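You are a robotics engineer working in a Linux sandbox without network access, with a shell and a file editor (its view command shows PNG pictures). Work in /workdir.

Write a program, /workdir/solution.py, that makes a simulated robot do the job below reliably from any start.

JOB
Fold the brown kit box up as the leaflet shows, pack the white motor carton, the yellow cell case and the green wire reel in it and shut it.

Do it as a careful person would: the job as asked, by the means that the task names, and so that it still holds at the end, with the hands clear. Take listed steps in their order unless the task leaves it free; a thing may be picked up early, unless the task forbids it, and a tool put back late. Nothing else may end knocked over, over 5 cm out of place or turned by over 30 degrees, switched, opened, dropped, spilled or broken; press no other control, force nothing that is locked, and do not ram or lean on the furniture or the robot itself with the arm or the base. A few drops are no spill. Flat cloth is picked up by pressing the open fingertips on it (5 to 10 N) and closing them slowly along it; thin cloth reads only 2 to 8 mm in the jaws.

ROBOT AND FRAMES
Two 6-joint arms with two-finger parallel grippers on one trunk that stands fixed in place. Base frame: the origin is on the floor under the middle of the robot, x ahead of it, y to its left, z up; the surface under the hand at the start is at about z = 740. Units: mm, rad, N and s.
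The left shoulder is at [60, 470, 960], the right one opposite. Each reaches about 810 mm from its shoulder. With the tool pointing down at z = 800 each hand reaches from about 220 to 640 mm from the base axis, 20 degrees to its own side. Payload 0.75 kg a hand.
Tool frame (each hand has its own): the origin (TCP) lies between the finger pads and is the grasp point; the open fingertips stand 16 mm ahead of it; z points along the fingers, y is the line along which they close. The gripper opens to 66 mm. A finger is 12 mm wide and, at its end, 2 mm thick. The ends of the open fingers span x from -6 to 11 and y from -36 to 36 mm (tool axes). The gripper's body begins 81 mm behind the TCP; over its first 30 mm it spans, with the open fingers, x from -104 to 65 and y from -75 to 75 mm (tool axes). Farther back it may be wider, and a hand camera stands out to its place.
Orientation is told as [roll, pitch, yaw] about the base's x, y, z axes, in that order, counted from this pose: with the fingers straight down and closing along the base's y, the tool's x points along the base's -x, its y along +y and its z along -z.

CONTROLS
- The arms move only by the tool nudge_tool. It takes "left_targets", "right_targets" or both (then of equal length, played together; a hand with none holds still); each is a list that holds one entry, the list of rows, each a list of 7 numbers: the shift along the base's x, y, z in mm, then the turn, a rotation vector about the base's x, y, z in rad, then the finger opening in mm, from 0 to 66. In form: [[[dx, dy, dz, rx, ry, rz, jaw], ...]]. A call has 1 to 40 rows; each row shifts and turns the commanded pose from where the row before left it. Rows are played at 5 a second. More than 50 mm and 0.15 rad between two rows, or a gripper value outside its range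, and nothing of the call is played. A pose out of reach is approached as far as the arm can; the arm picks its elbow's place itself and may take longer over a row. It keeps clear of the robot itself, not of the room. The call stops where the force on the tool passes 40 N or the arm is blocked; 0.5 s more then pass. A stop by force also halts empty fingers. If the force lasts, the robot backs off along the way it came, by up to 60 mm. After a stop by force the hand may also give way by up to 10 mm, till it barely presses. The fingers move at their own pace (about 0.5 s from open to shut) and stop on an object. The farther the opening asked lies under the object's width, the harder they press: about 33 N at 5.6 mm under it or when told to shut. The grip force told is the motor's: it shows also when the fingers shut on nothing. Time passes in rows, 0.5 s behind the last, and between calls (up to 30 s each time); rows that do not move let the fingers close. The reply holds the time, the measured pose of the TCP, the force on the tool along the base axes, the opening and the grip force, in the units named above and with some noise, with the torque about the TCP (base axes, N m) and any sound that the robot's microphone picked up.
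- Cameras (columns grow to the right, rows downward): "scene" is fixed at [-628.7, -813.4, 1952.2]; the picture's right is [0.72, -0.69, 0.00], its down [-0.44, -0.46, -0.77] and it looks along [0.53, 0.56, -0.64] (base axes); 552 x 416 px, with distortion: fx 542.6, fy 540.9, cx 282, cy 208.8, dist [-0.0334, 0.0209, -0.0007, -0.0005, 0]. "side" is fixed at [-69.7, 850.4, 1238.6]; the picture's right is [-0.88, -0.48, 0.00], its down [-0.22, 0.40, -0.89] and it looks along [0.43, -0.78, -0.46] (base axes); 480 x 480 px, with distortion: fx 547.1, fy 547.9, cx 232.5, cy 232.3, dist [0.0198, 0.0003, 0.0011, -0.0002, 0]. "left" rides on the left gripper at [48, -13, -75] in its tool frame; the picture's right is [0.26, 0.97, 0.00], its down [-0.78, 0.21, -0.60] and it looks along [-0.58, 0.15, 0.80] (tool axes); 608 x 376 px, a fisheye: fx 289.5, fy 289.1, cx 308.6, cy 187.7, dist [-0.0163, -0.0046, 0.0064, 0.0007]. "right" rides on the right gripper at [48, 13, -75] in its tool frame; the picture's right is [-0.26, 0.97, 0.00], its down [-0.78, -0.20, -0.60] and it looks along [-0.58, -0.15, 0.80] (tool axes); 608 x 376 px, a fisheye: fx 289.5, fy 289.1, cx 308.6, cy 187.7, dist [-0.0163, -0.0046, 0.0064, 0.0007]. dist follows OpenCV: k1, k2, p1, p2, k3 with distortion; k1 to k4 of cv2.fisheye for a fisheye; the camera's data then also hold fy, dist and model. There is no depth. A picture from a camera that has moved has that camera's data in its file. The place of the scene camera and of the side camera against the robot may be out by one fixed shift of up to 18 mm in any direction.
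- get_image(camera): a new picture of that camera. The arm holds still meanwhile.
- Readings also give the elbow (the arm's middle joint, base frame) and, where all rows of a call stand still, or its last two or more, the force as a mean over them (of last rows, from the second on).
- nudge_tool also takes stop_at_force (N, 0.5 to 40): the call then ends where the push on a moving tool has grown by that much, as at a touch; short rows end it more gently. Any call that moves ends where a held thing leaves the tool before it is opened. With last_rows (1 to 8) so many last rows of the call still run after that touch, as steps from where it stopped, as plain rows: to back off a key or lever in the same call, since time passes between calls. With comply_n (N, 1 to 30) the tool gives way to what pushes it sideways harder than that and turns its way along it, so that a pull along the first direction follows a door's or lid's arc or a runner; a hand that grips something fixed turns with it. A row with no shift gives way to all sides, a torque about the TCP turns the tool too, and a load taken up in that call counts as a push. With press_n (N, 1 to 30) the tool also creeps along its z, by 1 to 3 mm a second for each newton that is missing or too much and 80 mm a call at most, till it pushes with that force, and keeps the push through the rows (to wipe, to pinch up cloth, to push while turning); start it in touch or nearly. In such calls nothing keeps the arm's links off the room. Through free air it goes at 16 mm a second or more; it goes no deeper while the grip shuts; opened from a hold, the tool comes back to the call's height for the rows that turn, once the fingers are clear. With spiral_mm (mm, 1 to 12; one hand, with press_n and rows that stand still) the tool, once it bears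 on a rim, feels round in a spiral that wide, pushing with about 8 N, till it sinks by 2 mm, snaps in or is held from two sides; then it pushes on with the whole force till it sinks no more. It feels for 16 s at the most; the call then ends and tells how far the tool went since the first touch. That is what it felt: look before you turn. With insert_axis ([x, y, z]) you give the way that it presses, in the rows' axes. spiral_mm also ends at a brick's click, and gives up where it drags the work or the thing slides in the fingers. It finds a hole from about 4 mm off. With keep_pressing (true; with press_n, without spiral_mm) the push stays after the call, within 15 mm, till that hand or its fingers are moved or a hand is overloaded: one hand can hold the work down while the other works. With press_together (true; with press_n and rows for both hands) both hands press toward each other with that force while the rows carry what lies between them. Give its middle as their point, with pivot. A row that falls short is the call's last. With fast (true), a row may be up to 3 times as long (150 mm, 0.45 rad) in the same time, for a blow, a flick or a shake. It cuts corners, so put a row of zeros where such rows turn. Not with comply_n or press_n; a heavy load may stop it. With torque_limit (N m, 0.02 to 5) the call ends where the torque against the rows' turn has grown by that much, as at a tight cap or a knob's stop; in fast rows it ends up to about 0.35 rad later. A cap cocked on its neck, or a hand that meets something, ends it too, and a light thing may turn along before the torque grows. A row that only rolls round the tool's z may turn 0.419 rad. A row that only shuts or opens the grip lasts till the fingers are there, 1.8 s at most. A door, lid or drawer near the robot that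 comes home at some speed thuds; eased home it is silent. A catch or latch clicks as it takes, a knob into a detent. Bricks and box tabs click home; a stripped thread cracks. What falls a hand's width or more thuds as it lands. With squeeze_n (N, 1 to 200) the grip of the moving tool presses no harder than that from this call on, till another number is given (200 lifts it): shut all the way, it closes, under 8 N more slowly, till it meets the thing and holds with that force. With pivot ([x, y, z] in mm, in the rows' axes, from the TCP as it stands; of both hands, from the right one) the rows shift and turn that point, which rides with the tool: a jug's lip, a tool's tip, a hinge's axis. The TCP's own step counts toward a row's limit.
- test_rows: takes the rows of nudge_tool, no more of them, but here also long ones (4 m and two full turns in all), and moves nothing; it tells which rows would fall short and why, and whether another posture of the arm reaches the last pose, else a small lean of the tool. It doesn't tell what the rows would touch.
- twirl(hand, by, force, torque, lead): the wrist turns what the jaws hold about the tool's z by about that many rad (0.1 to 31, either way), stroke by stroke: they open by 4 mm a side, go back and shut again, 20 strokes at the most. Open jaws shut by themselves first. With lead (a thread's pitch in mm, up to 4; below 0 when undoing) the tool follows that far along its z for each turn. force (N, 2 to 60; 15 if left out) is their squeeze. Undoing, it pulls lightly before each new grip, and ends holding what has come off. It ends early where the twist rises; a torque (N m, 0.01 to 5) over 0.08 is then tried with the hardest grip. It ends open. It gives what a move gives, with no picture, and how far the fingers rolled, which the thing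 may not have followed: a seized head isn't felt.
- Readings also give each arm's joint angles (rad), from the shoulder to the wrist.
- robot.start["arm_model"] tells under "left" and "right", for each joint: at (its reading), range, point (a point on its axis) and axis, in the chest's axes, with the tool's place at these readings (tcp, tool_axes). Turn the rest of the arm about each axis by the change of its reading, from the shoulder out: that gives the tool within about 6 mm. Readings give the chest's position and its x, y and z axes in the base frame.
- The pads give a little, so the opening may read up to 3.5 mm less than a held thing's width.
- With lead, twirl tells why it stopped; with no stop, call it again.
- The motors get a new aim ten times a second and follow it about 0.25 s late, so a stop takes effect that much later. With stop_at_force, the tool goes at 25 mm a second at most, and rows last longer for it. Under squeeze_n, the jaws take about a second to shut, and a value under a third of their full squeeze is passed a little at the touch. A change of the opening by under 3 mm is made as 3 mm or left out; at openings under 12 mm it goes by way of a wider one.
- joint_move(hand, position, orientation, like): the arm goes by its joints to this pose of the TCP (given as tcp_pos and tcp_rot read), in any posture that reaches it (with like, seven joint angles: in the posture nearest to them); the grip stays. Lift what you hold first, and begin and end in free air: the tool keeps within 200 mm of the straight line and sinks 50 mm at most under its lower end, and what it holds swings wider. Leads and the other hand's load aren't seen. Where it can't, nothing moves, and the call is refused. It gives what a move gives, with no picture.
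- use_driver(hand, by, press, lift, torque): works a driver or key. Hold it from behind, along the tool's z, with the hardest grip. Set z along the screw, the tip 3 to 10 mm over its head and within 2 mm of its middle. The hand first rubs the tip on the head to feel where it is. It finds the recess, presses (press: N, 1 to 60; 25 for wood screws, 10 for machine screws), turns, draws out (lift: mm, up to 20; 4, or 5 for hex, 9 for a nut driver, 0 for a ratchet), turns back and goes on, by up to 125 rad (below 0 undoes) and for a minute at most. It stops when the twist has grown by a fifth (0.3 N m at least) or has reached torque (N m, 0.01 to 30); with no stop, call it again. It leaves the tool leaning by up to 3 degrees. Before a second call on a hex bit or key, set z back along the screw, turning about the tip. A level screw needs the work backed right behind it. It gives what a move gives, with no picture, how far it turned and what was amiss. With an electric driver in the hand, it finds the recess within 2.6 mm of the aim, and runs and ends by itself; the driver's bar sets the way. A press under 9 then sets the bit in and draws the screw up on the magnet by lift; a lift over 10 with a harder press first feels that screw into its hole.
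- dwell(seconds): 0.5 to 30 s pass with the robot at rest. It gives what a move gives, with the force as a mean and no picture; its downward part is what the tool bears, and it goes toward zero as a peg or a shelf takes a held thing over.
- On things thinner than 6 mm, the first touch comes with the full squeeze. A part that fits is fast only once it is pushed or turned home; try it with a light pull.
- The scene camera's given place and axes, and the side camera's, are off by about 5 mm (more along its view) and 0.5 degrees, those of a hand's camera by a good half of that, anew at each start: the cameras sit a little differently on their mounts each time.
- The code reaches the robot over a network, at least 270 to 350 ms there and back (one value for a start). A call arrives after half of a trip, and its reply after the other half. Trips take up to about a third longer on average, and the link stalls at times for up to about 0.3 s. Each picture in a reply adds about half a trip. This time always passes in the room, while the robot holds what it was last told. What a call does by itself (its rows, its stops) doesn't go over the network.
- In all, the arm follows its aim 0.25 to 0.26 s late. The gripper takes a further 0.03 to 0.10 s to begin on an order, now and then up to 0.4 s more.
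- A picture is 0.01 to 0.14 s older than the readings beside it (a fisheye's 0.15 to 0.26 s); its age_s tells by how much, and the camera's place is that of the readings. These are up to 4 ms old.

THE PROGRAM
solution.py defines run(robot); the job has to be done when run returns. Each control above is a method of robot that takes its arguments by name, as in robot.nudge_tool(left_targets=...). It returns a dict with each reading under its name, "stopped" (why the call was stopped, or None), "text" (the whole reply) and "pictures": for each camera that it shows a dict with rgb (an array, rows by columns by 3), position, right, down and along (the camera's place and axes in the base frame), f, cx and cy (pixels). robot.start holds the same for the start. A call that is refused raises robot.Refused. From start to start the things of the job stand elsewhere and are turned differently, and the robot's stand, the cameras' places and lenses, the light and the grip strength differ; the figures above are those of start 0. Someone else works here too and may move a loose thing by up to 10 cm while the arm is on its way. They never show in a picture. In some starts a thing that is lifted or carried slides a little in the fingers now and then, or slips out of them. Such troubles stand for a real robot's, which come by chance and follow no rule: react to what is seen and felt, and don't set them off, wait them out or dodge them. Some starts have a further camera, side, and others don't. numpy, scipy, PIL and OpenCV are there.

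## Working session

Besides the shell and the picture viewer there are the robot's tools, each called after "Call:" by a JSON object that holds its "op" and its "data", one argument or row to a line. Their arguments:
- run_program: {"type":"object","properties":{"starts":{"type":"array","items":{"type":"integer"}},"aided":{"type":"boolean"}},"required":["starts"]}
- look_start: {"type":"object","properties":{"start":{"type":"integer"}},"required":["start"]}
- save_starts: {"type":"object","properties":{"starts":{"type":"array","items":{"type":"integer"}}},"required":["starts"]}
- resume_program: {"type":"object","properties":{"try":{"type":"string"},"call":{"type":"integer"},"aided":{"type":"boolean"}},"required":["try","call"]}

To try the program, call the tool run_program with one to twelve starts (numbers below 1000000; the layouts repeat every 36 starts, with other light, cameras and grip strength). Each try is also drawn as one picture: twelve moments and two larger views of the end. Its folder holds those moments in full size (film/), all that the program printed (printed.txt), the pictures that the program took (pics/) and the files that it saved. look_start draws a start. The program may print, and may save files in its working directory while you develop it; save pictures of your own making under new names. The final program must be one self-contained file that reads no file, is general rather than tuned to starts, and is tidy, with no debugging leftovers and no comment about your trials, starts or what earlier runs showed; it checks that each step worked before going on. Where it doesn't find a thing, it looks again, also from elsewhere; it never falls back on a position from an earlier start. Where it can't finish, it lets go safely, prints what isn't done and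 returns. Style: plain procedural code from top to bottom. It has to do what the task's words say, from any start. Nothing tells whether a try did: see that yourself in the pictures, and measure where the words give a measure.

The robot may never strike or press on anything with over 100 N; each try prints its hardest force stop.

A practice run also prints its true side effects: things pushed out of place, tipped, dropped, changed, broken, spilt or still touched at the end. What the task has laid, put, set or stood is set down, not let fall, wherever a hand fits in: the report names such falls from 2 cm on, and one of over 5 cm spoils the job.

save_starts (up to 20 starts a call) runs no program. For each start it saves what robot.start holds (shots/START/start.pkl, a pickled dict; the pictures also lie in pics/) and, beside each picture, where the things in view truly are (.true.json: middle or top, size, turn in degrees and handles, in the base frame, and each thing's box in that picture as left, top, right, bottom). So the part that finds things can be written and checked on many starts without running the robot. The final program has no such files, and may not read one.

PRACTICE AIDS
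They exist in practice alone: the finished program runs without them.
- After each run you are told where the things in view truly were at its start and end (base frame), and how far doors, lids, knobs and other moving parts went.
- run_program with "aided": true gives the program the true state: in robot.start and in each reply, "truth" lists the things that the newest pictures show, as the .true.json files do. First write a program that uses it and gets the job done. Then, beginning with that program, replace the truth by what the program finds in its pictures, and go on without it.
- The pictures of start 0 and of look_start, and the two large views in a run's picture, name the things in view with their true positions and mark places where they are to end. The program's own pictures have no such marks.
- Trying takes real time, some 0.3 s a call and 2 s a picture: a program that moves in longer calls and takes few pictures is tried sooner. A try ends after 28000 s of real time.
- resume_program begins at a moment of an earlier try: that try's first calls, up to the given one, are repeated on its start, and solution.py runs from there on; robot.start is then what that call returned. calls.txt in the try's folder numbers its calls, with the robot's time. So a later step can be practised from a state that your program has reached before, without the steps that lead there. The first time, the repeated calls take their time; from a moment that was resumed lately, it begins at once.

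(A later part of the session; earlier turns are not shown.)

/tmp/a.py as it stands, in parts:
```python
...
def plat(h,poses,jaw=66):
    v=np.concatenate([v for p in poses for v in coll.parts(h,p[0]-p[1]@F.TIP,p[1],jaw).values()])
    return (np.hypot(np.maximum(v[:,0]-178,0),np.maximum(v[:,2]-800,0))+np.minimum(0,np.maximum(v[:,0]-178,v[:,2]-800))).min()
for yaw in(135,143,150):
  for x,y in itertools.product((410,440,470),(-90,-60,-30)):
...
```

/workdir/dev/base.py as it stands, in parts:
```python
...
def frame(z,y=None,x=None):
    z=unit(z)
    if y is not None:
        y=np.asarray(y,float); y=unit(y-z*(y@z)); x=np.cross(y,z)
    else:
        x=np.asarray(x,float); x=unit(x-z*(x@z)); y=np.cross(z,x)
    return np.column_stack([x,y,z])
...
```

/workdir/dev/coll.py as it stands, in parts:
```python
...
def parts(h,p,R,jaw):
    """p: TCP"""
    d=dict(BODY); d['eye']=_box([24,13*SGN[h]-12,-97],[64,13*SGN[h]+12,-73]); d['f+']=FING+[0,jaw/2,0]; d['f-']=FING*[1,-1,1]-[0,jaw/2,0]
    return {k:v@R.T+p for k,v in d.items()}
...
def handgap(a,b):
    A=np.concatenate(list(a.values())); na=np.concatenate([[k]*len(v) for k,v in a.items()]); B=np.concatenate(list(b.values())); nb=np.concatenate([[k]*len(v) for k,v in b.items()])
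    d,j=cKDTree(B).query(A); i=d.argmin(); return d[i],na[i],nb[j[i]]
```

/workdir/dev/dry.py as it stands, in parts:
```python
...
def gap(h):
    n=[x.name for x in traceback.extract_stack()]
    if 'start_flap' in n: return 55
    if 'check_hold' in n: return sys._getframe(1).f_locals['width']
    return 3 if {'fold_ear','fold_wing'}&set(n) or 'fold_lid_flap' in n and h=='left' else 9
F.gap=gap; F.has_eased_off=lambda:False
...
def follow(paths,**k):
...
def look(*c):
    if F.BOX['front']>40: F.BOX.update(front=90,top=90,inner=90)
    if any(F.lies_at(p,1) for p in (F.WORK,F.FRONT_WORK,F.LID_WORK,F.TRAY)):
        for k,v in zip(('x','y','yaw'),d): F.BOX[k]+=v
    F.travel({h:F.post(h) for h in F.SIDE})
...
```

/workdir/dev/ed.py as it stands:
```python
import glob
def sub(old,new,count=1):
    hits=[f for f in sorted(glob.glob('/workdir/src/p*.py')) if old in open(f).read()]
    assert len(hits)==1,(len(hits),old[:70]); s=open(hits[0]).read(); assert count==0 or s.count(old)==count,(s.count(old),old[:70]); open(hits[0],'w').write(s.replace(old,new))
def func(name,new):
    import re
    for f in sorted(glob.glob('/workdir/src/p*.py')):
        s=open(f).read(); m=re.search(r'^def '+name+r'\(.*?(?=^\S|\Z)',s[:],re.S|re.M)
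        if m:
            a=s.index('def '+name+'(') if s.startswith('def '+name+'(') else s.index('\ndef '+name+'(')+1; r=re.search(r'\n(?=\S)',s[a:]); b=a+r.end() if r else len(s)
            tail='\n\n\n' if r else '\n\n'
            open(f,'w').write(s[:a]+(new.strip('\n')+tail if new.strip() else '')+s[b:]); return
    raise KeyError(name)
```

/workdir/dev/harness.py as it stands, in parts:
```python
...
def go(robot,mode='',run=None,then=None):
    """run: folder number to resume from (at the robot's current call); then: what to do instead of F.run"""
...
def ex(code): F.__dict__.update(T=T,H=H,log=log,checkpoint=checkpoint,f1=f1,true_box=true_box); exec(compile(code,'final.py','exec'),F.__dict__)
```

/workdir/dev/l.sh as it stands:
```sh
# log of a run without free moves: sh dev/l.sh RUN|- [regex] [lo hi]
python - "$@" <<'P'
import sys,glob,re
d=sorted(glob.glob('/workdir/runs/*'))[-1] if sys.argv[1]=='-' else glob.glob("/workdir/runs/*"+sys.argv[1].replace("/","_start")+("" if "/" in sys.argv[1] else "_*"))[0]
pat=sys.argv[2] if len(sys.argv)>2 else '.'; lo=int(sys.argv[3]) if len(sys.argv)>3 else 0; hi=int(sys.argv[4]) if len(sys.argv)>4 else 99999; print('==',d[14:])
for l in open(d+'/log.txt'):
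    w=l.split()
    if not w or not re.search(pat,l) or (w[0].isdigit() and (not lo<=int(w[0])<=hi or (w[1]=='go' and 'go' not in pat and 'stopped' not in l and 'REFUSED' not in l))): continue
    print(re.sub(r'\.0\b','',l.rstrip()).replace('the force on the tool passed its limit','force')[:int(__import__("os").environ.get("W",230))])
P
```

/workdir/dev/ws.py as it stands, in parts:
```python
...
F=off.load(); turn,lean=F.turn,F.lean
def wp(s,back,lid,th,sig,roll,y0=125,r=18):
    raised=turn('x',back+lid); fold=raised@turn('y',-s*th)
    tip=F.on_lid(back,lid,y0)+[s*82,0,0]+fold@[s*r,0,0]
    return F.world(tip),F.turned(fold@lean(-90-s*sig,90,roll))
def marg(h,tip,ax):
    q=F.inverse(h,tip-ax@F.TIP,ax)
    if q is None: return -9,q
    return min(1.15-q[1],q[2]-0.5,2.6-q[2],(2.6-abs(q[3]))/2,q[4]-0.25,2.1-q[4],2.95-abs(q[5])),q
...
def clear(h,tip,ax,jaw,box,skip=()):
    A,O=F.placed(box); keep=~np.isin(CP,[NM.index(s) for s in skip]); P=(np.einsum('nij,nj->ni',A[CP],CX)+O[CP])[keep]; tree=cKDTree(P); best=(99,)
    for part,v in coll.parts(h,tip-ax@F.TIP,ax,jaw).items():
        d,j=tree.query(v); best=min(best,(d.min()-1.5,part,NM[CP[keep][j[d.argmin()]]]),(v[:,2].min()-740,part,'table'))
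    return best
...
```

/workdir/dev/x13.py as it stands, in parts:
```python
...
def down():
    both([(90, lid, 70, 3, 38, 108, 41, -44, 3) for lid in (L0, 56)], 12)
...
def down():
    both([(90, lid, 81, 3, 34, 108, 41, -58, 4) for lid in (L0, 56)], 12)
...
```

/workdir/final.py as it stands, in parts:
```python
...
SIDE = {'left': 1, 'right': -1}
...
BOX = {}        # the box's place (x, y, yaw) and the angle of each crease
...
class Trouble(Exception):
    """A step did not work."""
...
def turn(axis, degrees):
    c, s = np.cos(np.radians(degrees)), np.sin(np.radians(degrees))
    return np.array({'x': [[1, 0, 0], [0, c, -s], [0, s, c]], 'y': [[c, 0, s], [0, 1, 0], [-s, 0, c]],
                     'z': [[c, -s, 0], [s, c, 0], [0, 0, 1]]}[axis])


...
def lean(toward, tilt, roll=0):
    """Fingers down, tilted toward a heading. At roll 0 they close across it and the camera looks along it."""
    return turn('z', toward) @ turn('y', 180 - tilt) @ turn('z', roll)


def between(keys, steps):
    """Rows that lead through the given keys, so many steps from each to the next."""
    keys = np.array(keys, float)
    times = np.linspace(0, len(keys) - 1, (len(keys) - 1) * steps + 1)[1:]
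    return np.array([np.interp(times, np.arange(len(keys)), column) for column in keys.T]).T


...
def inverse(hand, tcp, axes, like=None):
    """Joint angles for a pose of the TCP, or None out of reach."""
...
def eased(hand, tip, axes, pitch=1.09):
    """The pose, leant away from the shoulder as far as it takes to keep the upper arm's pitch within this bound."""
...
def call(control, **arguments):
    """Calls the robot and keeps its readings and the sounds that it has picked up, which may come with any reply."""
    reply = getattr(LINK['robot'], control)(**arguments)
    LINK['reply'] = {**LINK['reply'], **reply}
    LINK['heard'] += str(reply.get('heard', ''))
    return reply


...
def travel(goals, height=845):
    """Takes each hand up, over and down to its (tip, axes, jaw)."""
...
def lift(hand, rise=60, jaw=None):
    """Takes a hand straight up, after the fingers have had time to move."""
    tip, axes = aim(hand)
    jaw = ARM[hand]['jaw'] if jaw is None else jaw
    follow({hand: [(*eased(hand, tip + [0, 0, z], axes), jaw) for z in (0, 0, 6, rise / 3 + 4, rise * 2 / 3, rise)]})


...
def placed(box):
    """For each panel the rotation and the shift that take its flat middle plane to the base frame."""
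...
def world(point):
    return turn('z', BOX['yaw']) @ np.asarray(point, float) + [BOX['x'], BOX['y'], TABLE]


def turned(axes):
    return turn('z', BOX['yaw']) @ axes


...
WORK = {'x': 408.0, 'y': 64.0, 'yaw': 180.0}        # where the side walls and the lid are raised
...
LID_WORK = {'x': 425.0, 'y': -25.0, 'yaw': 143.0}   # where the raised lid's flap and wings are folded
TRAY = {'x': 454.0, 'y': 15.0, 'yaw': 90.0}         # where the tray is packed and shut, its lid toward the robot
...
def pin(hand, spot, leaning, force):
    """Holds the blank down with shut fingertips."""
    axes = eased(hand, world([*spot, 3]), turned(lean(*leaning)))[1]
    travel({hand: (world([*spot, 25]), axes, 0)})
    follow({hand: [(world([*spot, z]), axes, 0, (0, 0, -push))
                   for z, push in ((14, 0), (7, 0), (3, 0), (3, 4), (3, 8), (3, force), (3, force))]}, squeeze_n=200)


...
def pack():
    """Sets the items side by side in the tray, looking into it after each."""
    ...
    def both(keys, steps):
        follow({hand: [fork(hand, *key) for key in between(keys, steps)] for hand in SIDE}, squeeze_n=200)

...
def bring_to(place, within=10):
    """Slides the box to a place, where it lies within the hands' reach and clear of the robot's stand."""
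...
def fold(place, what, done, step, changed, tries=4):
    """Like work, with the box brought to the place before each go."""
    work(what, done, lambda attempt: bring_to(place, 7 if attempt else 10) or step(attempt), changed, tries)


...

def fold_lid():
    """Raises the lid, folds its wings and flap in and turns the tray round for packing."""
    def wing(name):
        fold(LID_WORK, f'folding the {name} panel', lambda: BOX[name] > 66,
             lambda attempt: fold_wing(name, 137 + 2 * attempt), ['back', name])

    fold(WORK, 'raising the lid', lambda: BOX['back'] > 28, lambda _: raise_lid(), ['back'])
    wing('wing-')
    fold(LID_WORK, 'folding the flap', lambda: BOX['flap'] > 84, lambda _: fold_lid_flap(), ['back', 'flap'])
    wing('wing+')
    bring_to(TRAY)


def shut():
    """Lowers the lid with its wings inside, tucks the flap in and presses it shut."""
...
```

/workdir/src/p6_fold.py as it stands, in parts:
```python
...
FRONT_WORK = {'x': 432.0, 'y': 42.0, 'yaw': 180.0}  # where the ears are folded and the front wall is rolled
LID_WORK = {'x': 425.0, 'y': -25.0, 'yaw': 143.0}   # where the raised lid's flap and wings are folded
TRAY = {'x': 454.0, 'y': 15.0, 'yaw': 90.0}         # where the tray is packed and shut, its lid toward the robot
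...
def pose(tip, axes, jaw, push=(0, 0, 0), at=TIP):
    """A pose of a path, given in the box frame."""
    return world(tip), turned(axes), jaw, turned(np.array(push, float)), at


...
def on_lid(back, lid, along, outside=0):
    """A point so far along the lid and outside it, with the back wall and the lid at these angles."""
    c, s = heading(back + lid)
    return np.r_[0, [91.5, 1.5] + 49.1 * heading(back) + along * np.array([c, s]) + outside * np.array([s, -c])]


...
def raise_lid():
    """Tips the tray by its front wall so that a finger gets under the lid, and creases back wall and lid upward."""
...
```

```bash
cd /workdir; W=210 sh dev/l.sh 126/13 "." 0 99999
```

```text
== 126_start13
test says every row is in reach
449 take_wall:1129 l [48.3 -86.7 21] d[-1.7 1.3 -1] r[0.1 0.2 -0.2] F[2 4 3] g8.7
451 slide_tray:1221 l [49.9 -89.3 22.6] d[-0.1 -1.3 0.6] r[-0.1 0.1 -0.1] F[-10 1 -4] g8.7
453 leave_wall:1135 l [48.2 -87.5 87.2] d[-1.8 0.5 2.2] r[0.1 0.5 -0.4] F[2 -1 -4] g27.7
457 LOOK () [424 -16.2 144.1] err [-1.1 -9.7 -0.9] back=39/38 lid=17/17 wing+=2/0 wing-=1/0 flap=0/0
461 pin:924 l [0.9 -45.2 1.9] d[0.9 -0.2 -1.1] r[-0 -0 -0.3] F[12 -2 12] g0
465 fold_wing:1201 r [-99.8 182.8 115.9] d[0.2 0.1 2.3] r[-0.5 -0.2 0.2] F[-5 -5 0] g1.9
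      row 5 [424.8 -17.1 143.9] back=39 lid=17 wing+=0 wing-=1 flap=0
467 fold_wing:1201 r [-99.4 182.7 115.9] d[0.6 -0 2.3] r[-0.5 -0.2 0.2] F[-6 -5 1] g1.9
      row 9 [424.7 -17.2 143.8] back=39 lid=17 wing+=0 wing-=1 flap=0
470 fold_wing:1204 r [-98.8 177.7 118.7] d[-30 4.9 -1.5] r[0.4 -64.7 -97.7] F[7 9 3] g1.9
      row 5 [424.7 -17.3 143.9] back=38 lid=18 wing+=0 wing-=18 flap=0
472 fold_wing:1204 r [-96.7 174.1 120.2] d[-27.9 1.3 -0] r[0.3 -53.8 -81.6] F[4 9 2] g1.9
      row 10 [424.8 -17.2 143.9] back=36 lid=20 wing+=0 wing-=38 flap=0
474 fold_wing:1204 r [-92 170.9 123.5] d[-23.2 -1.9 3.2] r[-0.2 -43 -65] F[-0 1 -5] g1.9
      row 15 [424.5 -17.2 143.9] back=40 lid=16 wing+=0 wing-=58 flap=0
476 fold_wing:1204 r [-85.9 168.2 125.7] d[-17.1 -4.6 5.5] r[-0.2 -32.4 -48.8] F[-4 -12 -1] g1.9
      row 20 [424.4 -17.3 143.8] back=38 lid=18 wing+=0 wing-=77 flap=0
478 fold_wing:1204 r [-81.2 167.8 125.7] d[-12.3 -5 5.5] r[-0.5 -21.5 -32.7] F[-2 -12 -2] g1.9
      row 25 [424.4 -17.3 143.9] back=38 lid=18 wing+=0 wing-=97 flap=0
480 fold_wing:1204 r [-74.9 168.8 124.9] d[-6 -4 4.7] r[-0.3 -10.7 -16.6] F[-1 -12 -1] g1.9
      row 30 [424.5 -17.4 143.8] back=38 lid=18 wing+=0 wing-=116 flap=0
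482 fold_wing:1204 r [-69.5 173.1 122.3] d[-0.7 0.3 2.1] r[-0.4 -0.1 -0.3] F[1 -9 -1] g1.9
      row 35 [424.5 -17.5 143.7] back=38 lid=18 wing+=0 wing-=136 flap=0
484 fold_wing:1204 r [-69.6 172.4 123.2] d[-0.8 -0.4 2.9] r[-0.6 0.1 -0.2] F[-1 -6 -4] g1.9
      row 36 [424.6 -17.4 143.7] back=38 lid=18 wing+=0 wing-=136 flap=0
488 fold_wing:1207 r [-75.5 169.8 123.8] d[20.1 32.1 -19.6] r[0.1 21 31.6] F[1 12 2] g1.9
      row 5 [424.4 -17.5 143.6] back=35 lid=21 wing+=0 wing-=113 flap=0
490 fold_wing:1207 r [-81.9 168.8 124.4] d[13.6 31.1 -19] r[0.1 8 12.1] F[3 12 2] g1.9
      row 10 [424.5 -17.6 143.7] back=36 lid=21 wing+=0 wing-=90 flap=0
492 fold_wing:1207 r [-86.1 168.9 122.7] d[9.5 31.3 -20.7] r[0.3 -0 0.2] F[3 7 0] g29.8
      row 15 [424.5 -17.7 143.8] back=36 lid=17 wing+=0 wing-=79 flap=0
494 fold_wing:1207 r [-94.6 139.1 143.3] d[1 1.4 -0.1] r[0.3 -0.2 0] F[5 13 -2] g29.8
      row 18 [424.5 -17.7 143.8] back=36 lid=17 wing+=0 wing-=79 flap=0
497 fold_wing:1210 l [-0.3 -43.6 76] d[-0.3 1.4 3] r[0.4 0.3 -0.4] F[2 -1 -4] g0
499 fold_wing:1210 r [-94.6 138.9 212.3] d[0.9 1.2 -1.1] r[0 -0.2 0.2] F[5 16 -3] g29.8
507 LOOK ('back', 'wing-') [424.6 -17.9 143.7] err [0.4 -7.5 -1] back=37/36 lid=15/17 wing+=-3/0 wing-=78/79 flap=0/0
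511 fold_lid_flap:1179 l [65.6 212.6 139.5] d[-0.4 -1.7 -0.2] r[0.2 -0 0] F[7 -8 4] g40
      row 4 [424.6 -18 143.7] back=36 lid=17 wing+=0 wing-=79 flap=0
513 fold_lid_flap:1179 l [65.1 213.1 140.6] d[-0.9 -1.2 0.9] r[0.2 -0 0.1] F[6 -7 2] g1.9
      row 8 [424.9 -17.3 143.7] back=37 lid=16 wing+=0 wing-=79 flap=0
515 fold_lid_flap:1179 l [65.1 213.1 140.2] d[-0.9 -1.2 0.5] r[0.2 -0 0.1] F[5 -7 2] g1.9
      row 9 [424.9 -17.5 143.7] back=37 lid=16 wing+=0 wing-=79 flap=0
520 fold_lid_flap:1185 r [11.2 264.1 181.3] d[1.2 51.8 37.5] r[0 -0.1 0.3] F[1 6 -1] g0
      row 4 [425 -18 143.8] back=37 lid=16 wing+=0 wing-=79 flap=0
522 fold_lid_flap:1185 r [10.2 254.4 186.4] d[0.2 42 42.7] r[0.5 -0.2 0.1] F[3 8 -1] g9.7
      row 8 [425.6 -15.2 144.5] back=36 lid=17 wing+=0 wing-=79 flap=9
524 fold_lid_flap:1185 r [8.7 247.3 187.4] d[-1.3 35 43.7] r[0.2 -0.3 -0.5] F[0 10 2] g27.5
      row 12 [425.9 -11.4 145.8] back=34 lid=20 wing+=0 wing-=79 flap=21
526 fold_lid_flap:1185 r [8.3 236.2 179.4] d[-1.7 23.8 35.7] r[-0.1 0.1 -0.1] F[-1 11 3] g41.5
      row 16 [427.7 -6.4 146.2] back=32 lid=22 wing+=0 wing-=79 flap=51
528 fold_lid_flap:1185 r [9.2 224 168.5] d[-0.8 11.7 24.8] r[-0.4 -0.1 0] F[1 8 4] g41.8
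      row 20 [428 -6.2 145.9] back=32 lid=22 wing+=0 wing-=79 flap=92
530 fold_lid_flap:1185 r [10.3 213.7 155.8] d[0.3 1.3 12] r[-0.6 -0.1 0.2] F[1 8 4] g38.9
      row 24 [428.4 -6 145.7] back=32 lid=22 wing+=0 wing-=79 flap=128
532 fold_lid_flap:1185 r [10.3 206.4 150.6] d[0.3 -6 6.9] r[-0.3 -0 -0] F[-1 0 5] g29.2
      row 28 [428.1 -6.9 145.4] back=31 lid=21 wing+=0 wing-=79 flap=140
534 fold_lid_flap:1185 r [10.6 210.1 145.4] d[0.6 -2.2 1.6] r[-0.4 0 0.3] F[-2 -3 2] g8.3
      row 32 [427.2 -9.1 145] back=32 lid=20 wing+=0 wing-=79 flap=168
536 fold_lid_flap:1185 r [10.6 210.7 144.7] d[0.6 -1.6 1] r[-0.2 -0.1 0.2] F[1 -5 0] g8
      row 36 [427.2 -9.3 144.9] back=32 lid=21 wing+=0 wing-=79 flap=168
538 fold_lid_flap:1185 r [10.6 210.7 144.7] d[0.6 -1.6 1] r[-0.2 -0.1 0.2] F[0 -4 0] g8
      row 37 [427.2 -9.3 144.9] back=32 lid=21 wing+=0 wing-=79 flap=168
542 fold_lid_flap:1190 r [9.7 207.2 149.4] d[-0.3 -58.3 -74.6] r[-0.2 0.2 0.1] F[0 1 -4] g31.3
      row 4 [427 -10.1 144.8] back=31 lid=21 wing+=0 wing-=79 flap=139
544 fold_lid_flap:1190 r [11.1 213.4 163.5] d[1.1 -52.1 -60.5] r[-0.7 -0 0] F[-1 -9 -2] g44.2
      row 8 [426.4 -13.1 143.9] back=32 lid=19 wing+=0 wing-=79 flap=110
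546 fold_lid_flap:1190 r [9.4 231.8 183.5] d[-0.6 -33.7 -40.5] r[-0.4 0.2 -0.2] F[-1 -8 -1] g47.3
      row 12 [425.8 -13.8 143.9] back=32 lid=19 wing+=0 wing-=79 flap=71
548 fold_lid_flap:1190 r [8.8 252.1 210.2] d[-1.2 -13.4 -13.8] r[-0.4 0.5 -0.3] F[-1 -7 -1] g47.3
      row 16 [425 -13.7 144.3] back=33 lid=19 wing+=0 wing-=79 flap=81
550 fold_lid_flap:1190 r [10.1 265.2 222.7] d[0.1 -0.3 -1.3] r[0.1 0.2 0.1] F[0 -1 -4] g47.3
      row 18 [424.8 -13.7 144.3] back=33 lid=19 wing+=0 wing-=79 flap=81
553 fold_lid_flap:1191 l [92.2 214.2 143.6] d[-55.8 -0.1 3.9] r[0.3 0.5 -0] F[-6 8 -4] g49.8
      row 4 [424.8 -13.6 144.3] back=33 lid=17 wing+=0 wing-=79 flap=81
555 fold_lid_flap:1191 l [148 214.5 142.8] d[-0 0.2 3.1] r[0.1 0.4 0] F[-4 8 -5] g49.8
      row 6 [424.8 -13.6 144.3] back=33 lid=17 wing+=0 wing-=79 flap=81
558 fold_lid_flap:1192 l [148.8 213.4 263.7] d[0.8 -0.9 4] r[0.5 0.5 -0.1] F[0 -1 -4] g49.8
566 LOOK ('back', 'flap') [425 -13.6 144.2] err [0.6 -7.7 -0.9] back=36/33 lid=14/17 wing+=-1/0 wing-=79/79 flap=84/81
570 pin:924 l [1.2 -45 1.5] d[1.2 -0 -1.5] r[-0.1 -0.1 -0.5] F[-5 0 16] g0
571 fold_wing:1199 TEST right hand would fall short: row 24 (row 24: the arm would meet the robot's body; short by 27 mm and 0.017 rad; no clear posture reaches the last pose from here)
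TROUBLE a pose is out of reach
wall 102 t 967.3
```

```bash
cd /workdir; cat > /tmp/b.py <<'E'
exec(open('/tmp/a.py').read().split('for yaw in')[0].replace('800','830'))
def sc(h,poses):
    Q=[F.inverse(h,p[0]-p[1]@F.TIP,p[1]) for p in poses]
    if any(q is None for q in Q): return -9,'far'
    Q=np.array(Q)
    return min(((1.19-Q[:,1]).min()*2,'q2'),(Q[:,2].min()-0.3,'q3'),((2.9-np.abs(Q[:,3])).min(),'q4'),(Q[:,4].min()-0.1,'sg'),((2.16-Q[:,4]).min(),'q5'),((3.02-np.abs(Q[:,5])).min(),'q6'))
T=[(t,18) for t in range(0,131,10)]+[(0,64),(40,60),(76,56)]
for yaw in(110,120,130):
  for x,y in itertools.product((420,450),(-40,0,40)):
    F.BOX.update(x=x,y=y,yaw=yaw); out=[]
    b=max((sc(h,[wp(1,37,15,th,sig,roll,130,r) for th,r in T]),h,sig,roll) for h in F.SIDE for sig in(20,30,40) for roll in(90,-90))
    out.append('%5.2f %s'%b[0]+' %s %d %3d'%(b[1][0],b[2],b[3])+' p%3.0f'%plat(b[1],[wp(1,35,14,0,b[2],b[3],130,r) for r in(18,64)]))
    P=[wp(-1,37,15,th,67,90,88,r) for th,r in T]; out.append('%5.2f %s'%sc('right',P)+' p%3.0f'%plat('right',P[:2]+P[-3:-2]))
    b=max((sc('right',[wp(-1,bk,15,0,sig,roll,137,r) for r in(-16,64) for bk in(35,47)]),sig,roll) for sig in(70,80,90) for roll in(90,-90))
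    out.append('%5.2f %s'%b[0]+' %d %3d'%b[1:]+' p%3.0f'%plat('right',[wp(-1,35,14,0,b[1],b[2],137,r) for r in(-16,64)]))
    b=max((sc('left',[wp(1,47,15,0,sl,roll,y0,-90) for y0 in(140,235)]),sl,roll) for sl in(10,20) for roll in(90,-90))
    out.append('%5.2f %s'%b[0]+' %d %3d'%b[1:])
    print(yaw,x,y,' | '.join(out))
E
python /tmp/b.py
```

```text
110 420 -40  0.50 sg r 20 -90 p 14 |  0.37 q5 p 49 |  0.83 q5 70  90 p 20 |  0.16 q3 20  90
110 420 0  0.56 sg r 20 -90 p 14 |  0.25 q5 p 49 |  0.87 q5 70  90 p 20 |  0.65 q3 20  90
110 420 40  0.59 q5 l 20  90 p 14 |  0.08 q5 p 49 |  0.86 q4 70  90 p 20 |  0.90 q5 20  90
110 450 -40  0.50 q5 r 30 -90 p 13 |  0.34 q5 p 79 |  0.81 q5 70  90 p 48 |  0.10 q3 20  90
110 450 0  0.55 q3 r 20 -90 p 14 |  0.20 q5 p 79 |  0.86 q5 70  90 p 48 |  0.63 q3 20  90
110 450 40  0.60 q5 l 20  90 p 14 | -0.01 q5 p 79 |  0.91 q5 70  90 p 48 |  0.87 sg 20  90
120 420 -40  0.49 sg r 30 -90 p 13 |  0.47 q5 p 91 |  0.68 q5 70  90 p 56 | -9.00 far 20  90
120 420 0  0.53 sg r 30 -90 p 13 |  0.36 q5 p 91 |  0.74 q5 70  90 p 56 | -9.00 far 20  90
120 420 40  0.51 sg r 20 -90 p 14 |  0.22 q5 p 91 |  0.79 q5 70  90 p 56 |  0.49 q3 20  90
120 450 -40  0.52 sg r 30 -90 p 13 |  0.45 q5 p121 |  0.65 q5 70  90 p 83 | -9.00 far 20  90
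120 450 0  0.56 sg r 30 -90 p 13 |  0.33 q5 p121 |  0.71 q5 70  90 p 83 | -9.00 far 20  90
120 450 40  0.52 sg r 20 -90 p 14 |  0.18 q5 p121 |  0.76 q5 70  90 p 83 |  0.45 q3 20  90
130 420 -40  0.68 q5 r 40 -90 p 12 |  0.43 q5 p137 |  0.51 q5 70  90 p 94 | -9.00 far 20  90
130 420 0  0.59 q5 r 40 -90 p 12 |  0.36 q5 p137 |  0.56 q5 70  90 p 94 | -9.00 far 20  90
130 420 40  0.60 sg r 30 -90 p 13 |  0.27 q5 p137 |  0.61 q5 70  90 p 94 | -9.00 far 20  90
130 450 -40  0.70 q5 r 40 -90 p 12 |  0.34 q5 p167 |  0.47 q5 70  90 p123 | -9.00 far 20  90
130 450 0  0.60 sg r 30 -90 p 13 |  0.26 q5 p167 |  0.52 q5 70  90 p123 | -9.00 far 20  90
130 450 40  0.63 sg r 30 -90 p 13 |  0.13 q5 p167 |  0.57 q5 70  90 p123 | -9.00 far 20  90
```

```bash
cd /workdir; cat > /tmp/c.py <<'E'
exec(open('/tmp/b.py').read().split('for yaw in(110')[0])
F.BOX.update(x=445,y=-10,yaw=111,back=39,lid=15,flap=0,**TR)
for sig in(25,32,40,48):
  for y0,r in((120,18),(135,18),(135,22)):
    out=[]
    for th in(100,120,128,134):
        c=clear('right',*wp(1,39,15,th,sig,-90,y0,r),3,{**F.BOX,'wing+':th},['wing+']); out.append('%3.0f %-4s %-5s'%(c[0],c[1],c[2][:5]))
    P=[wp(1,bk,15,th,sig,-90,y0,rr) for th,rr in T for bk in(37,45)]
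    print(sig,y0,r,'|'.join(out),'%5.2f %s'%sc('right',P),'p%3.0f'%plat('right',[wp(1,35,14,0,sig,-90,y0,rr) for rr in(18,64)]), np.array([marg('right',*wp(1,43,15,th,sig,-90,y0,r))[1] for th in(0,20,40,130)])[:,3:5].round(1).tolist())
F.BOX.update(flap=100)
for sig in(62,66,70):
  for y0,r in((80,18),(88,18),(96,18),(88,22)):
    out=[]
    for th in(100,120,128,134):
        c=clear('right',*wp(-1,39,15,th,sig,90,y0,r),3,{**F.BOX,'wing-':th},['wing-']); out.append('%3.0f %-4s %-5s'%(c[0],c[1],c[2][:5]))
    print(sig,y0,r,'|'.join(out),*['%5.2f %s'%sc('right',[wp(-1,bk,15,th,sig,90,y0,rr) for th,rr in T]) for bk in(37,45)],clear('right',*wp(-1,33,14,0,sig,90,y0,r),66,F.BOX,['wing-','lid']))
E
python /tmp/c.py
```

```text
25 120 18  11 f-   lid  |  4 f-   flap |  0 f-   flap | -0 f-   lid   -0.07 q3 p  6 [[-0.7, 1.5], [-0.5, 1.5], [-0.4, 1.5], [0.1, 0.8]]
25 135 18  11 f-   lid  |  4 f-   flap |  0 f-   flap | -0 f-   flap   0.01 q3 p 17 [[-0.7, 1.5], [-0.5, 1.6], [-0.4, 1.6], [0.1, 0.8]]
25 135 22  15 f-   lid  |  8 f-   flap |  3 f-   flap | -0 rail flap   0.01 q3 p 17 [[-0.7, 1.5], [-0.5, 1.6], [-0.4, 1.6], [0.1, 0.8]]
32 120 18  11 f-   lid  |  9 f-   lid  |  5 f-   lid  |  0 rail flap  -9.00 far p  5 [[-0.7, 1.7], [-0.5, 1.8], [-0.4, 1.7], [0.3, 0.8]]
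32 135 18  11 f-   lid  |  9 f-   lid  |  5 f-   flap |  0 rail flap  -9.00 far p 17 [[-0.7, 1.7], [-0.5, 1.8], [-0.4, 1.8], [0.2, 0.8]]
32 135 22  15 f-   lid  | 12 f-   lid  |  8 f-   flap |  1 rail flap  -9.00 far p 17 [[-0.7, 1.7], [-0.5, 1.8], [-0.4, 1.8], [0.2, 0.8]]Traceback (most recent call last):
  File "/tmp/c.py", line 9, in <module>
    print(sig,y0,r,'|'.join(out),'%5.2f %s'%sc('right',P),'p%3.0f'%plat('right',[wp(1,35,14,0,sig,-90,y0,rr) for rr in(18,64)]), np.array([marg('right',*wp(1,43,15,th,sig,-90,y0,r))[1] for th in(0,20,40,130)])[:,3:5].round(1).tolist())
                                                                                                                                 ~~~~~~~~^^^^^^^^^^^^^^^^^^^^^^^^^^^^^^^^^^^^^^^^^^^^^^^^^^^^^^^^^^^^^^^^^^^^^^^^
ValueError: setting an array element with a sequence. The requested array has an inhomogeneous shape after 1 dimensions. The detected shape was (4,) + inhomogeneous part.
```

```bash
cd /workdir; cat > /tmp/c.py <<'E'
exec(open('/tmp/b.py').read().split('for yaw in(110')[0])
F.BOX.update(x=445,y=-10,yaw=111,back=39,lid=15,flap=0,**TR)
for h,roll in(('left',90),('left',-90)):
 for sig in(20,26,32):
  for y0,r in((135,22),):
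    out=[]
    for th in(100,120,128,134):
        c=clear(h,*wp(1,39,15,th,sig,roll,y0,r),3,{**F.BOX,'wing+':th},['wing+']); out.append('%3.0f %-4s %-5s'%(c[0],c[1],c[2][:5]))
    P=[wp(1,bk,15,th,sig,roll,y0,rr) for th,rr in T for bk in(37,43)]
    print(h,roll,sig,y0,r,'|'.join(out),'%5.2f %s'%sc(h,P),'p%3.0f'%plat(h,[wp(1,35,14,0,sig,roll,y0,rr) for rr in(18,64)]), np.array([marg(h,*wp(1,40,15,th,sig,roll,y0,r))[1] for th in(0,20,40,130)])[:,3:6].round(1).tolist())
for pl in((445,-10,111),(445,-30,111),(440,-20,116)):
  F.BOX.update(zip(('x','y','yaw'),pl))
  for sig in(25,32): print(pl,sig,*['%5.2f %s'%sc('right',[wp(1,bk,15,th,sig,-90,135,rr) for th,rr in T]) for bk in(37,40,43)],'push',*['%5.2f %s'%sc('left',[wp(1,bk,15,0,sig,90,y0,-90) for y0 in(140,235)]) for bk in(37,47)])
F.BOX.update(x=445,y=-10,yaw=111,flap=100)
for sig in(62,66,70):
  for y0,r in((80,18),(88,18),(96,18),(88,22)):
    out=[]
    for th in(100,120,128,134):
        c=clear('right',*wp(-1,39,15,th,sig,90,y0,r),3,{**F.BOX,'wing-':th},['wing-']); out.append('%3.0f %-4s %-5s'%(c[0],c[1],c[2][:5]))
    print(sig,y0,r,'|'.join(out),*['%5.2f %s'%sc('right',[wp(-1,bk,15,th,sig,90,y0,rr) for th,rr in T]) for bk in(37,43)],'%.0f %s %s'%clear('right',*wp(-1,33,14,0,sig,90,y0,r),66,F.BOX,['wing-','lid']))
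E
python /tmp/c.py
```

```text
left 90 20 135 22   8 f+   flap | -1 f+   flap | -0 f+   flap | -0 f+   flap   0.38 q5 p 17 [[-0.8, 1.0, 0.7], [-0.7, 1.0, 0.2], [-0.5, 1.0, -0.3], [-0.3, 1.8, -2.1]]
left 90 26 135 22  15 f+   flap |  3 f+   flap | -0 f+   flap | -0 f+   flap   0.26 q5 p 17 [[-0.9, 0.9, 0.8], [-0.7, 0.8, 0.2], [-0.5, 0.8, -0.4], [-0.2, 1.9, -2.1]]Traceback (most recent call last):
  File "/tmp/c.py", line 10, in <module>
    print(h,roll,sig,y0,r,'|'.join(out),'%5.2f %s'%sc(h,P),'p%3.0f'%plat(h,[wp(1,35,14,0,sig,roll,y0,rr) for rr in(18,64)]), np.array([marg(h,*wp(1,40,15,th,sig,roll,y0,r))[1] for th in(0,20,40,130)])[:,3:6].round(1).tolist())
                                                                                                                             ~~~~~~~~^^^^^^^^^^^^^^^^^^^^^^^^^^^^^^^^^^^^^^^^^^^^^^^^^^^^^^^^^^^^^^^^^^^
ValueError: setting an array element with a sequence. The requested array has an inhomogeneous shape after 1 dimensions. The detected shape was (4,) + inhomogeneous part.
```

```bash
cd /workdir; cat > /tmp/c.py <<'E'
exec(open('/tmp/b.py').read().split('for yaw in(110')[0])
for yaw in(118,124,130,136):
  for x,y in itertools.product((420,450),(-30,-5,20)):
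    F.BOX.update(x=x,y=y,yaw=yaw); out=[]
    out.append('%5.2f %s'%sc('right',[wp(1,bk,15,th,32,-90,135,r) for th,r in T for bk in(36,42)]))
    out.append('%5.2f %s'%sc('right',[wp(-1,bk,15,th,67,90,88,r) for th,r in T for bk in(36,42)]))
    b=max((sc('right',[wp(-1,bk,15,0,sig,90,137,r) for r in(-16,64) for bk in(35,45)]),sig) for sig in(60,70,80))
    out.append('%5.2f %s'%b[0]+' %d'%b[1:])
    for sl in(35,45,55):
      b=max((sc('left',[wp(1,45,15,0,sl,roll,y0,-90) for y0 in(140,235)]),roll) for roll in(90,-90))
      out.append('%5.2f %s'%b[0]+' %3d'%b[1:])
    print(yaw,x,y,' | '.join(out))
E
python /tmp/c.py
```

```text
118 420 -30  0.49 sg |  0.31 q5 |  0.90 q5 60 |  0.45 q3  90 |  0.65 sg  90 |  0.51 sg  90
118 420 -5  0.39 q5 |  0.23 q5 |  0.94 q5 60 |  0.69 q3  90 |  0.62 sg  90 |  0.50 sg  90
118 420 20 -9.00 far |  0.14 q5 |  0.93 sg 60 |  0.77 sg  90 |  0.59 sg  90 |  0.50 sg  90
118 450 -30  0.50 q5 |  0.27 q5 |  0.88 q5 60 |  0.43 q3  90 |  0.61 sg  90 |  0.46 sg  90
118 450 -5  0.38 q3 |  0.19 q5 |  0.92 q5 60 |  0.67 q3  90 |  0.57 sg  90 |  0.45 sg  90
118 450 20 -9.00 far |  0.08 q5 |  0.96 q5 60 |  0.73 sg  90 |  0.54 sg  90 |  0.44 sg  90
124 420 -30  0.52 sg |  0.33 q5 |  0.80 q5 60 | -9.00 far  90 |  0.46 q3  90 |  0.62 sg  90
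124 420 -5  0.54 sg |  0.28 q5 |  0.84 q5 60 |  0.34 q6 -90 |  0.70 q3  90 |  0.60 sg  90
124 420 20  0.46 q5 |  0.20 q5 |  0.88 q5 60 |  0.59 q3  90 |  0.71 sg  90 |  0.59 sg  90
124 450 -30  0.56 sg |  0.23 q5 |  0.77 q5 60 | -9.00 far  90 |  0.44 q3  90 |  0.58 sg  90
124 450 -5  0.56 q5 |  0.17 q5 |  0.81 q5 60 |  0.29 q6 -90 |  0.68 q3  90 |  0.55 sg  90
124 450 20  0.46 q5 |  0.09 q5 |  0.84 q5 60 |  0.57 q3  90 |  0.66 sg  90 |  0.54 sg  90
130 420 -30  0.57 sg |  0.25 q5 |  0.69 q5 60 | -9.00 far  90 | -9.00 far  90 |  0.50 q3 -90
130 420 -5  0.57 sg |  0.20 q5 |  0.73 q5 60 | -9.00 far  90 |  0.39 q3 -90 |  0.71 sg -90
130 420 20  0.59 sg |  0.12 q5 |  0.76 q5 60 |  0.22 q3 -90 |  0.60 q3  90 |  0.69 sg  90
130 450 -30  0.61 sg |  0.14 q5 |  0.66 q5 60 | -9.00 far  90 | -9.00 far  90 |  0.48 q3 -90
130 450 -5  0.62 sg |  0.05 q5 |  0.69 q5 60 | -9.00 far  90 |  0.37 q3 -90 |  0.67 q3  90
130 450 20  0.62 q5 | -9.00 far |  0.73 q5 60 |  0.17 q3 -90 |  0.58 q3  90 |  0.64 sg  90
136 420 -30  0.63 sg |  0.17 q5 |  0.58 q5 60 | -9.00 far  90 | -9.00 far  90 | -9.00 far  90
136 420 -5  0.63 sg |  0.10 q5 |  0.62 q5 60 | -9.00 far  90 | -9.00 far  90 |  0.36 q3 -90
136 420 20  0.64 sg | -0.02 q5 |  0.65 q5 60 | -9.00 far  90 |  0.23 q3 -90 |  0.64 q3 -90
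136 450 -30  0.67 sg |  0.02 q5 |  0.54 q5 60 | -9.00 far  90 | -9.00 far  90 | -9.00 far  90
136 450 -5  0.67 sg | -9.00 far |  0.57 q5 60 | -9.00 far  90 | -9.00 far  90 |  0.33 q3 -90
136 450 20  0.68 sg | -9.00 far |  0.60 q5 60 | -9.00 far  90 |  0.18 q3 -90 |  0.62 q3 -90
```

```bash
cd /workdir; cat > /tmp/c.py <<'E'
exec(open('/tmp/b.py').read().split('for yaw in(110')[0])
F.BOX.update(x=420,y=-22,yaw=122,back=40,lid=15,flap=100,**TR)
for sig in(62,66):
  for y0,r in((88,18),(96,18),(88,22),(96,22)):
    out=[]
    for th in(100,120,128,134):
        c=clear('right',*wp(-1,39,15,th,sig,90,y0,r),3,{**F.BOX,'wing-':th},['wing-']); out.append('%3.0f %-4s %-5s'%(c[0],c[1],c[2][:5]))
    print(sig,y0,r,'|'.join(out),*['%5.2f %s'%sc('right',[wp(-1,bk,15,th,sig,90,y0,rr) for th,rr in T]) for bk in(37,43)],'%.0f %s %s'%clear('right',*wp(-1,33,14,0,sig,90,y0,r),66,F.BOX,['wing-','lid']))
F.BOX.update({'wing+':80,'back':45})
def pu(sl,x,out,front,jaw):
    raised=turn('x',60); return F.world(F.on_lid(45,15,173+out,jaw/2-front)+[x,0,0]),F.turned(raised@lean(-90-sl,90,90)),jaw
for sl in(38,44,50):
  for x in(-25,-10):
   for hs,hy in((70,137),(85,125)):
    P=[pu(sl,x,*k) for k in((27,-4,0),(0,30,42),(-32,29,34),(-34,4,0),(-34,50,60))]; Hh=wp(-1,45,15,0,hs,90,hy,-16)
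    C=coll.parts('right',Hh[0]-Hh[1]@F.TIP,Hh[1],3)
    print(sl,x,hs,hy,'%.0f %s %s'%min(clear('left',*p,F.BOX,['flap','lid']) for p in P),'%.0f %s %s'%min(coll.handgap(coll.parts('left',p[0]-p[1]@F.TIP,p[1],p[2]),C) for p in P),'%5.2f %s'%sc('left',P+[pu(sl,x,62,-16,0)]),'holder-flap %.0f %s %s'%min(clear('right',*Hh,3,{**F.BOX,'flap':a},['wing-','lid']) for a in(0,90,140,170)))
E
python /tmp/c.py
```

```text
62 88 18  11 f+   lid  |  8 f+   lid  |  2 eye  flap | -0 eye  flap   0.55 q5  0.41 q5 40 d405 table
62 96 18  11 f+   lid  |  8 f+   lid  |  5 eye  flap | -0 eye  flap   0.54 q5  0.40 q5 46 d405 table
62 88 22  15 f+   lid  | 11 f+   lid  |  5 eye  flap |  0 eye  flap   0.55 q5  0.41 q5 40 d405 table
62 96 22  15 f+   lid  | 11 f+   lid  |  8 eye  flap |  0 eye  flap   0.54 q5  0.40 q5 46 d405 table
66 88 18  11 f+   lid  |  8 f+   lid  |  5 eye  flap |  2 eye  flap   0.47 q5  0.32 q5 32 d405 table
66 96 18  11 f+   lid  |  8 f+   lid  |  6 f+   lid  |  3 eye  flap   0.46 q5  0.32 q5 37 d405 table
66 88 22  15 f+   lid  | 12 f+   lid  |  7 eye  flap |  3 eye  flap   0.47 q5  0.32 q5 32 d405 table
66 96 22  15 f+   lid  | 12 f+   lid  | 10 f+   lid  |  3 eye  flap   0.46 q5  0.32 q5 37 d405 table
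38 -25 70 137 10 eye wing+ 35 f+ f+ -9.00 far holder-flap -1 f+ flap
38 -25 85 125 10 eye wing+ 39 f+ f+ -9.00 far holder-flap 4 f+ flap
38 -10 70 137 13 eye wing+ 50 f+ f+  0.29 q3 holder-flap -1 f+ flap
38 -10 85 125 13 eye wing+ 53 f+ f+  0.29 q3 holder-flap 4 f+ flap
44 -25 70 137 1 eye wing+ 36 f- f+  0.42 q3 holder-flap -1 f+ flap
44 -25 85 125 1 eye wing+ 39 f- f+  0.42 q3 holder-flap 4 f+ flap
44 -10 70 137 7 eye wing+ 51 f+ f+  0.56 q3 holder-flap -1 f+ flap
44 -10 85 125 7 eye wing+ 53 f+ f+  0.56 q3 holder-flap 4 f+ flap
50 -25 70 137 -1 eye wing+ 36 f- f+  0.62 sg holder-flap -1 f+ flap
50 -25 85 125 -1 eye wing+ 40 f+ f+  0.62 sg holder-flap 4 f+ flap
50 -10 70 137 2 eye wing+ 51 f- f+  0.61 sg holder-flap -1 f+ flap
50 -10 85 125 2 eye wing+ 54 f+ f+  0.61 sg holder-flap 4 f+ flap
```

```bash
cd /workdir/dev; cat > /tmp/e.py <<'E'
from ed import *
sub("{'x': 425.0, 'y': -25.0, 'yaw': 143.0}   #","{'x': 420.0, 'y': -20.0, 'yaw': 122.0}   #")
func('on_wing','''
def at_lid(point, axes, jaw):
    """A pose given in the raised lid's frame. The hands hold the lid a little high, lest they flatten its creases."""
    back, lid = BOX['back'] + 5, BOX['lid']
    return pose(on_lid(back, lid, 0) + turn('x', back + lid) @ point, turn('x', back + lid) @ axes, jaw)


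def on_wing(name, along, slant, angle, radius, jaw):
    """The jaws round a wing that stands at this angle, the fingertips so far along its crease and so far from it."""
    s = 1 if name[-1] == '+' else -1
    folded = turn('y', -s * angle)
    return at_lid([82 * s, along, 0] + folded @ [s * radius, 0, 0], folded @ lean(-90 - s * slant, 90, -90 * s), jaw)


def pinch_wing(name, along, slant, angle, radius):
    """Closes the right fingers on a wing of the raised lid, coming from beyond its edge."""
    travel({'right': on_wing(name, along, slant, angle, 62, 66)}, 1020)
    keys = between([(62, 66), (radius, 66), (radius, 0), (radius, 0)], 4)
    follow({'right': [on_wing(name, along, slant, angle, *key) for key in keys]}, squeeze_n=200)
    if not 1 < gap('right') < 8:
        raise Trouble(f'the {name} panel is not between the fingers')
''')
func('fold_lid_flap','')
func('fold_wing','''
def fold_wing(name, grip, peak):
    """Pinches a wing of the raised lid and turns it in, while the other hand holds the tray down."""
    first = np.clip(BOX[name], 0, 70)
    pin('left', (0, -45), (100, 14, -90), 10)
    pinch_wing(name, *grip, first, 20)
    follow({'right': [on_wing(name, *grip, angle, 20, 0) for angle in np.r_[np.linspace(first, peak, 34)[1:], peak]]})
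    call('dwell', seconds=2)
    BOX[name] = 75
    follow({'right': [on_wing(name, *grip, angle, 20, 0) for angle in np.linspace(peak, 75, 14)[1:]]
            + [on_wing(name, *grip, 75, radius, 30) for radius in (20, 20, 30, 42, 56)]})
    for hand in SIDE:
        lift(hand, 70)


def fold_lid_flap():
    """The right hand holds the lid across its flat wing; the left pushes the flap round and shuts its jaws on both."""
    def pushing(keys):
        """In each key the front fingertip stands so far beyond the crease and before the lid."""
        return [at_lid([0, 173 + out, front - jaw / 2], lean(-134, 90, 90), jaw) for out, front, jaw in keys]

    pinch_wing('wing-', 118, 75, 0, -12)
    keys = [(62, -16, 0), (27, -16, 0), (27, -4, 0), (26, 8, 14), (22, 19, 28), (12, 27, 42), (0, 30, 42),
            (-13, 29, 42), (-25, 28, 40), (-30, 29, 34), (-31, 18, 20), (-31, 4, 0), (-31, 4, 0)]
    travel({'left': pushing(keys)[0]}, 1020)
    follow({'left': pushing(between(keys, 3))}, squeeze_n=15)
    call('dwell', seconds=2)
    if 4 < gap('left') < 16:
        BOX['flap'] = 98
    follow({'left': pushing(between([keys[-1], (-31, 24, 30), (-31, 52, 66), (-20, 52, 66), (40, 52, 66)], 4))},
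           squeeze_n=200)
    follow({'right': [on_wing('wing-', 118, 75, 0, radius, 56) for radius in (-12, -12, -12, 10, 40, 66)]})
    for hand in SIDE:
        lift(hand, 70)
''')
func('fold_lid','''
def fold_lid():
    """Raises the lid, folds its wings and flap in and turns the tray round for packing."""
    def wing(name, grip):
        fold(LID_WORK, f'folding the {name} panel', lambda: BOX[name] > 66,
             lambda attempt: fold_wing(name, grip, 130 + 2 * attempt), ['back', name])

    fold(WORK, 'raising the lid', lambda: BOX['back'] > 28, lambda _: raise_lid(), ['back'])
    wing('wing+', (135, 32))
    fold(LID_WORK, 'folding the flap', lambda: BOX['flap'] > 84, lambda _: fold_lid_flap(), ['back', 'flap'])
    wing('wing-', (96, 64))     # the hand has to pass below the folded flap
    bring_to(TRAY)
''')
E
PYTHONPATH=. python /tmp/e.py; sed -i "s/3 if {'fold_ear','fold_wing'}&set(n) or 'fold_lid_flap' in n and h=='left' else 9/3 if {'fold_ear','pinch_wing'}\&set(n) else 9/" dry.py dry2.py; L=1 python dry.py 2>&1 | cut -c1-190 | tail -40; python dry2.py 40 fold_lid | cut -c1-150; cat > /workdir/solution.py <<'E'
import sys; sys.path.insert(0,'/workdir/dev')
import harness
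harness.angles=lambda b,t=None:' '.join(f"{n}={b[n]:.0f}"+(f"/{t[n]:.0f}" if t else '') for n in ('back','lid','wing+','wing-','flap'))
def run(robot): harness.go(robot,'',('123',445),lambda: harness.ex('''
N=('back','lid','wing+','wing-','flap')
H['cam']='scene'
bring_to(LID_WORK)
H['split']=12
fold_wing('wing+',(135,32),130)
H['split']=0
look('back','wing+')
H['split']=5
fold_lid_flap()
H['split']=0
look('back','flap')
H['split']=12
fold_wing('wing-',(96,64),130)
H['split']=0
look('back','wing-')
bring_to(TRAY)
pack()
shut()
'''))
E
```

```text
fold_lid_flap 1204 ['box 3 left rail flap']
fold_wing 1185 ['aim hands 16 rail d405']
fold_wing 1188 ['aim hands 16 rail d405']
```

```bash
cd /workdir; cat > /tmp/c.py <<'E'
exec(open('/tmp/b.py').read().split('for yaw in(110')[0])
F.BOX.update(x=420,y=-20,yaw=122,back=40,lid=17,flap=100,**TR)
R=[F.on_wing(n,*g,th,r,j) for n,g in(('wing-',(96,64)),('wing+',(135,32))) for th,r,j in((60,20,3),(90,20,3),(110,20,3),(134,20,3),(75,56,30))]
C=[coll.parts('right',p[0]-p[1]@F.TIP,p[1],p[2]) for p in R]
res=[]
for x,y in((0,-45),(25,-45),(40,-45),(40,-35)):
  for tw in(100,130,160):
    for tilt in(14,22):
      for roll in(-90,0,90,180):
        tip=F.world([x,y,3]); ax=F.eased('left',tip,F.turned(lean(tw,tilt,roll)))[1]
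        L=coll.parts('left',tip-ax@F.TIP,ax,0)
        res.append((min(coll.handgap(L,c)[0] for c in C),clear('left',tip,ax,0,F.BOX,['base'])[0] if 0 else min(cKDTree((lambda A,O:(np.einsum('nij,nj->ni',A[CP],CX)+O[CP])[CP>0])(*F.placed(F.BOX))).query(v)[0].min() for v in L.values()),sc('left',[(tip,ax)]),x,y,tw,tilt,roll))
for r in sorted(res,key=lambda r:-min(r[0]/60,r[1]/14,r[2][0]/0.35))[:10]: print('%.0f %.0f'%r[:2],'%.2f %s'%r[2],r[3:])
E
python /tmp/c.py
```

```text
22 5 0.26 q2 (40, -35, 100, 14, 180)
16 3 0.52 q6 (25, -45, 160, 14, 180)
9 4 0.47 q2 (40, -35, 130, 14, -90)
9 3 0.08 q6 (0, -45, 100, 14, 90)
9 2 0.21 q2 (0, -45, 100, 14, -90)
9 3 0.33 q2 (0, -45, 160, 14, 180)
9 4 0.62 q2 (40, -35, 160, 14, -90)
28 2 0.50 q2 (40, -35, 130, 14, 180)
8 7 0.23 q2 (40, -35, 100, 14, -90)
12 2 0.23 q2 (0, -45, 130, 14, -90)
```

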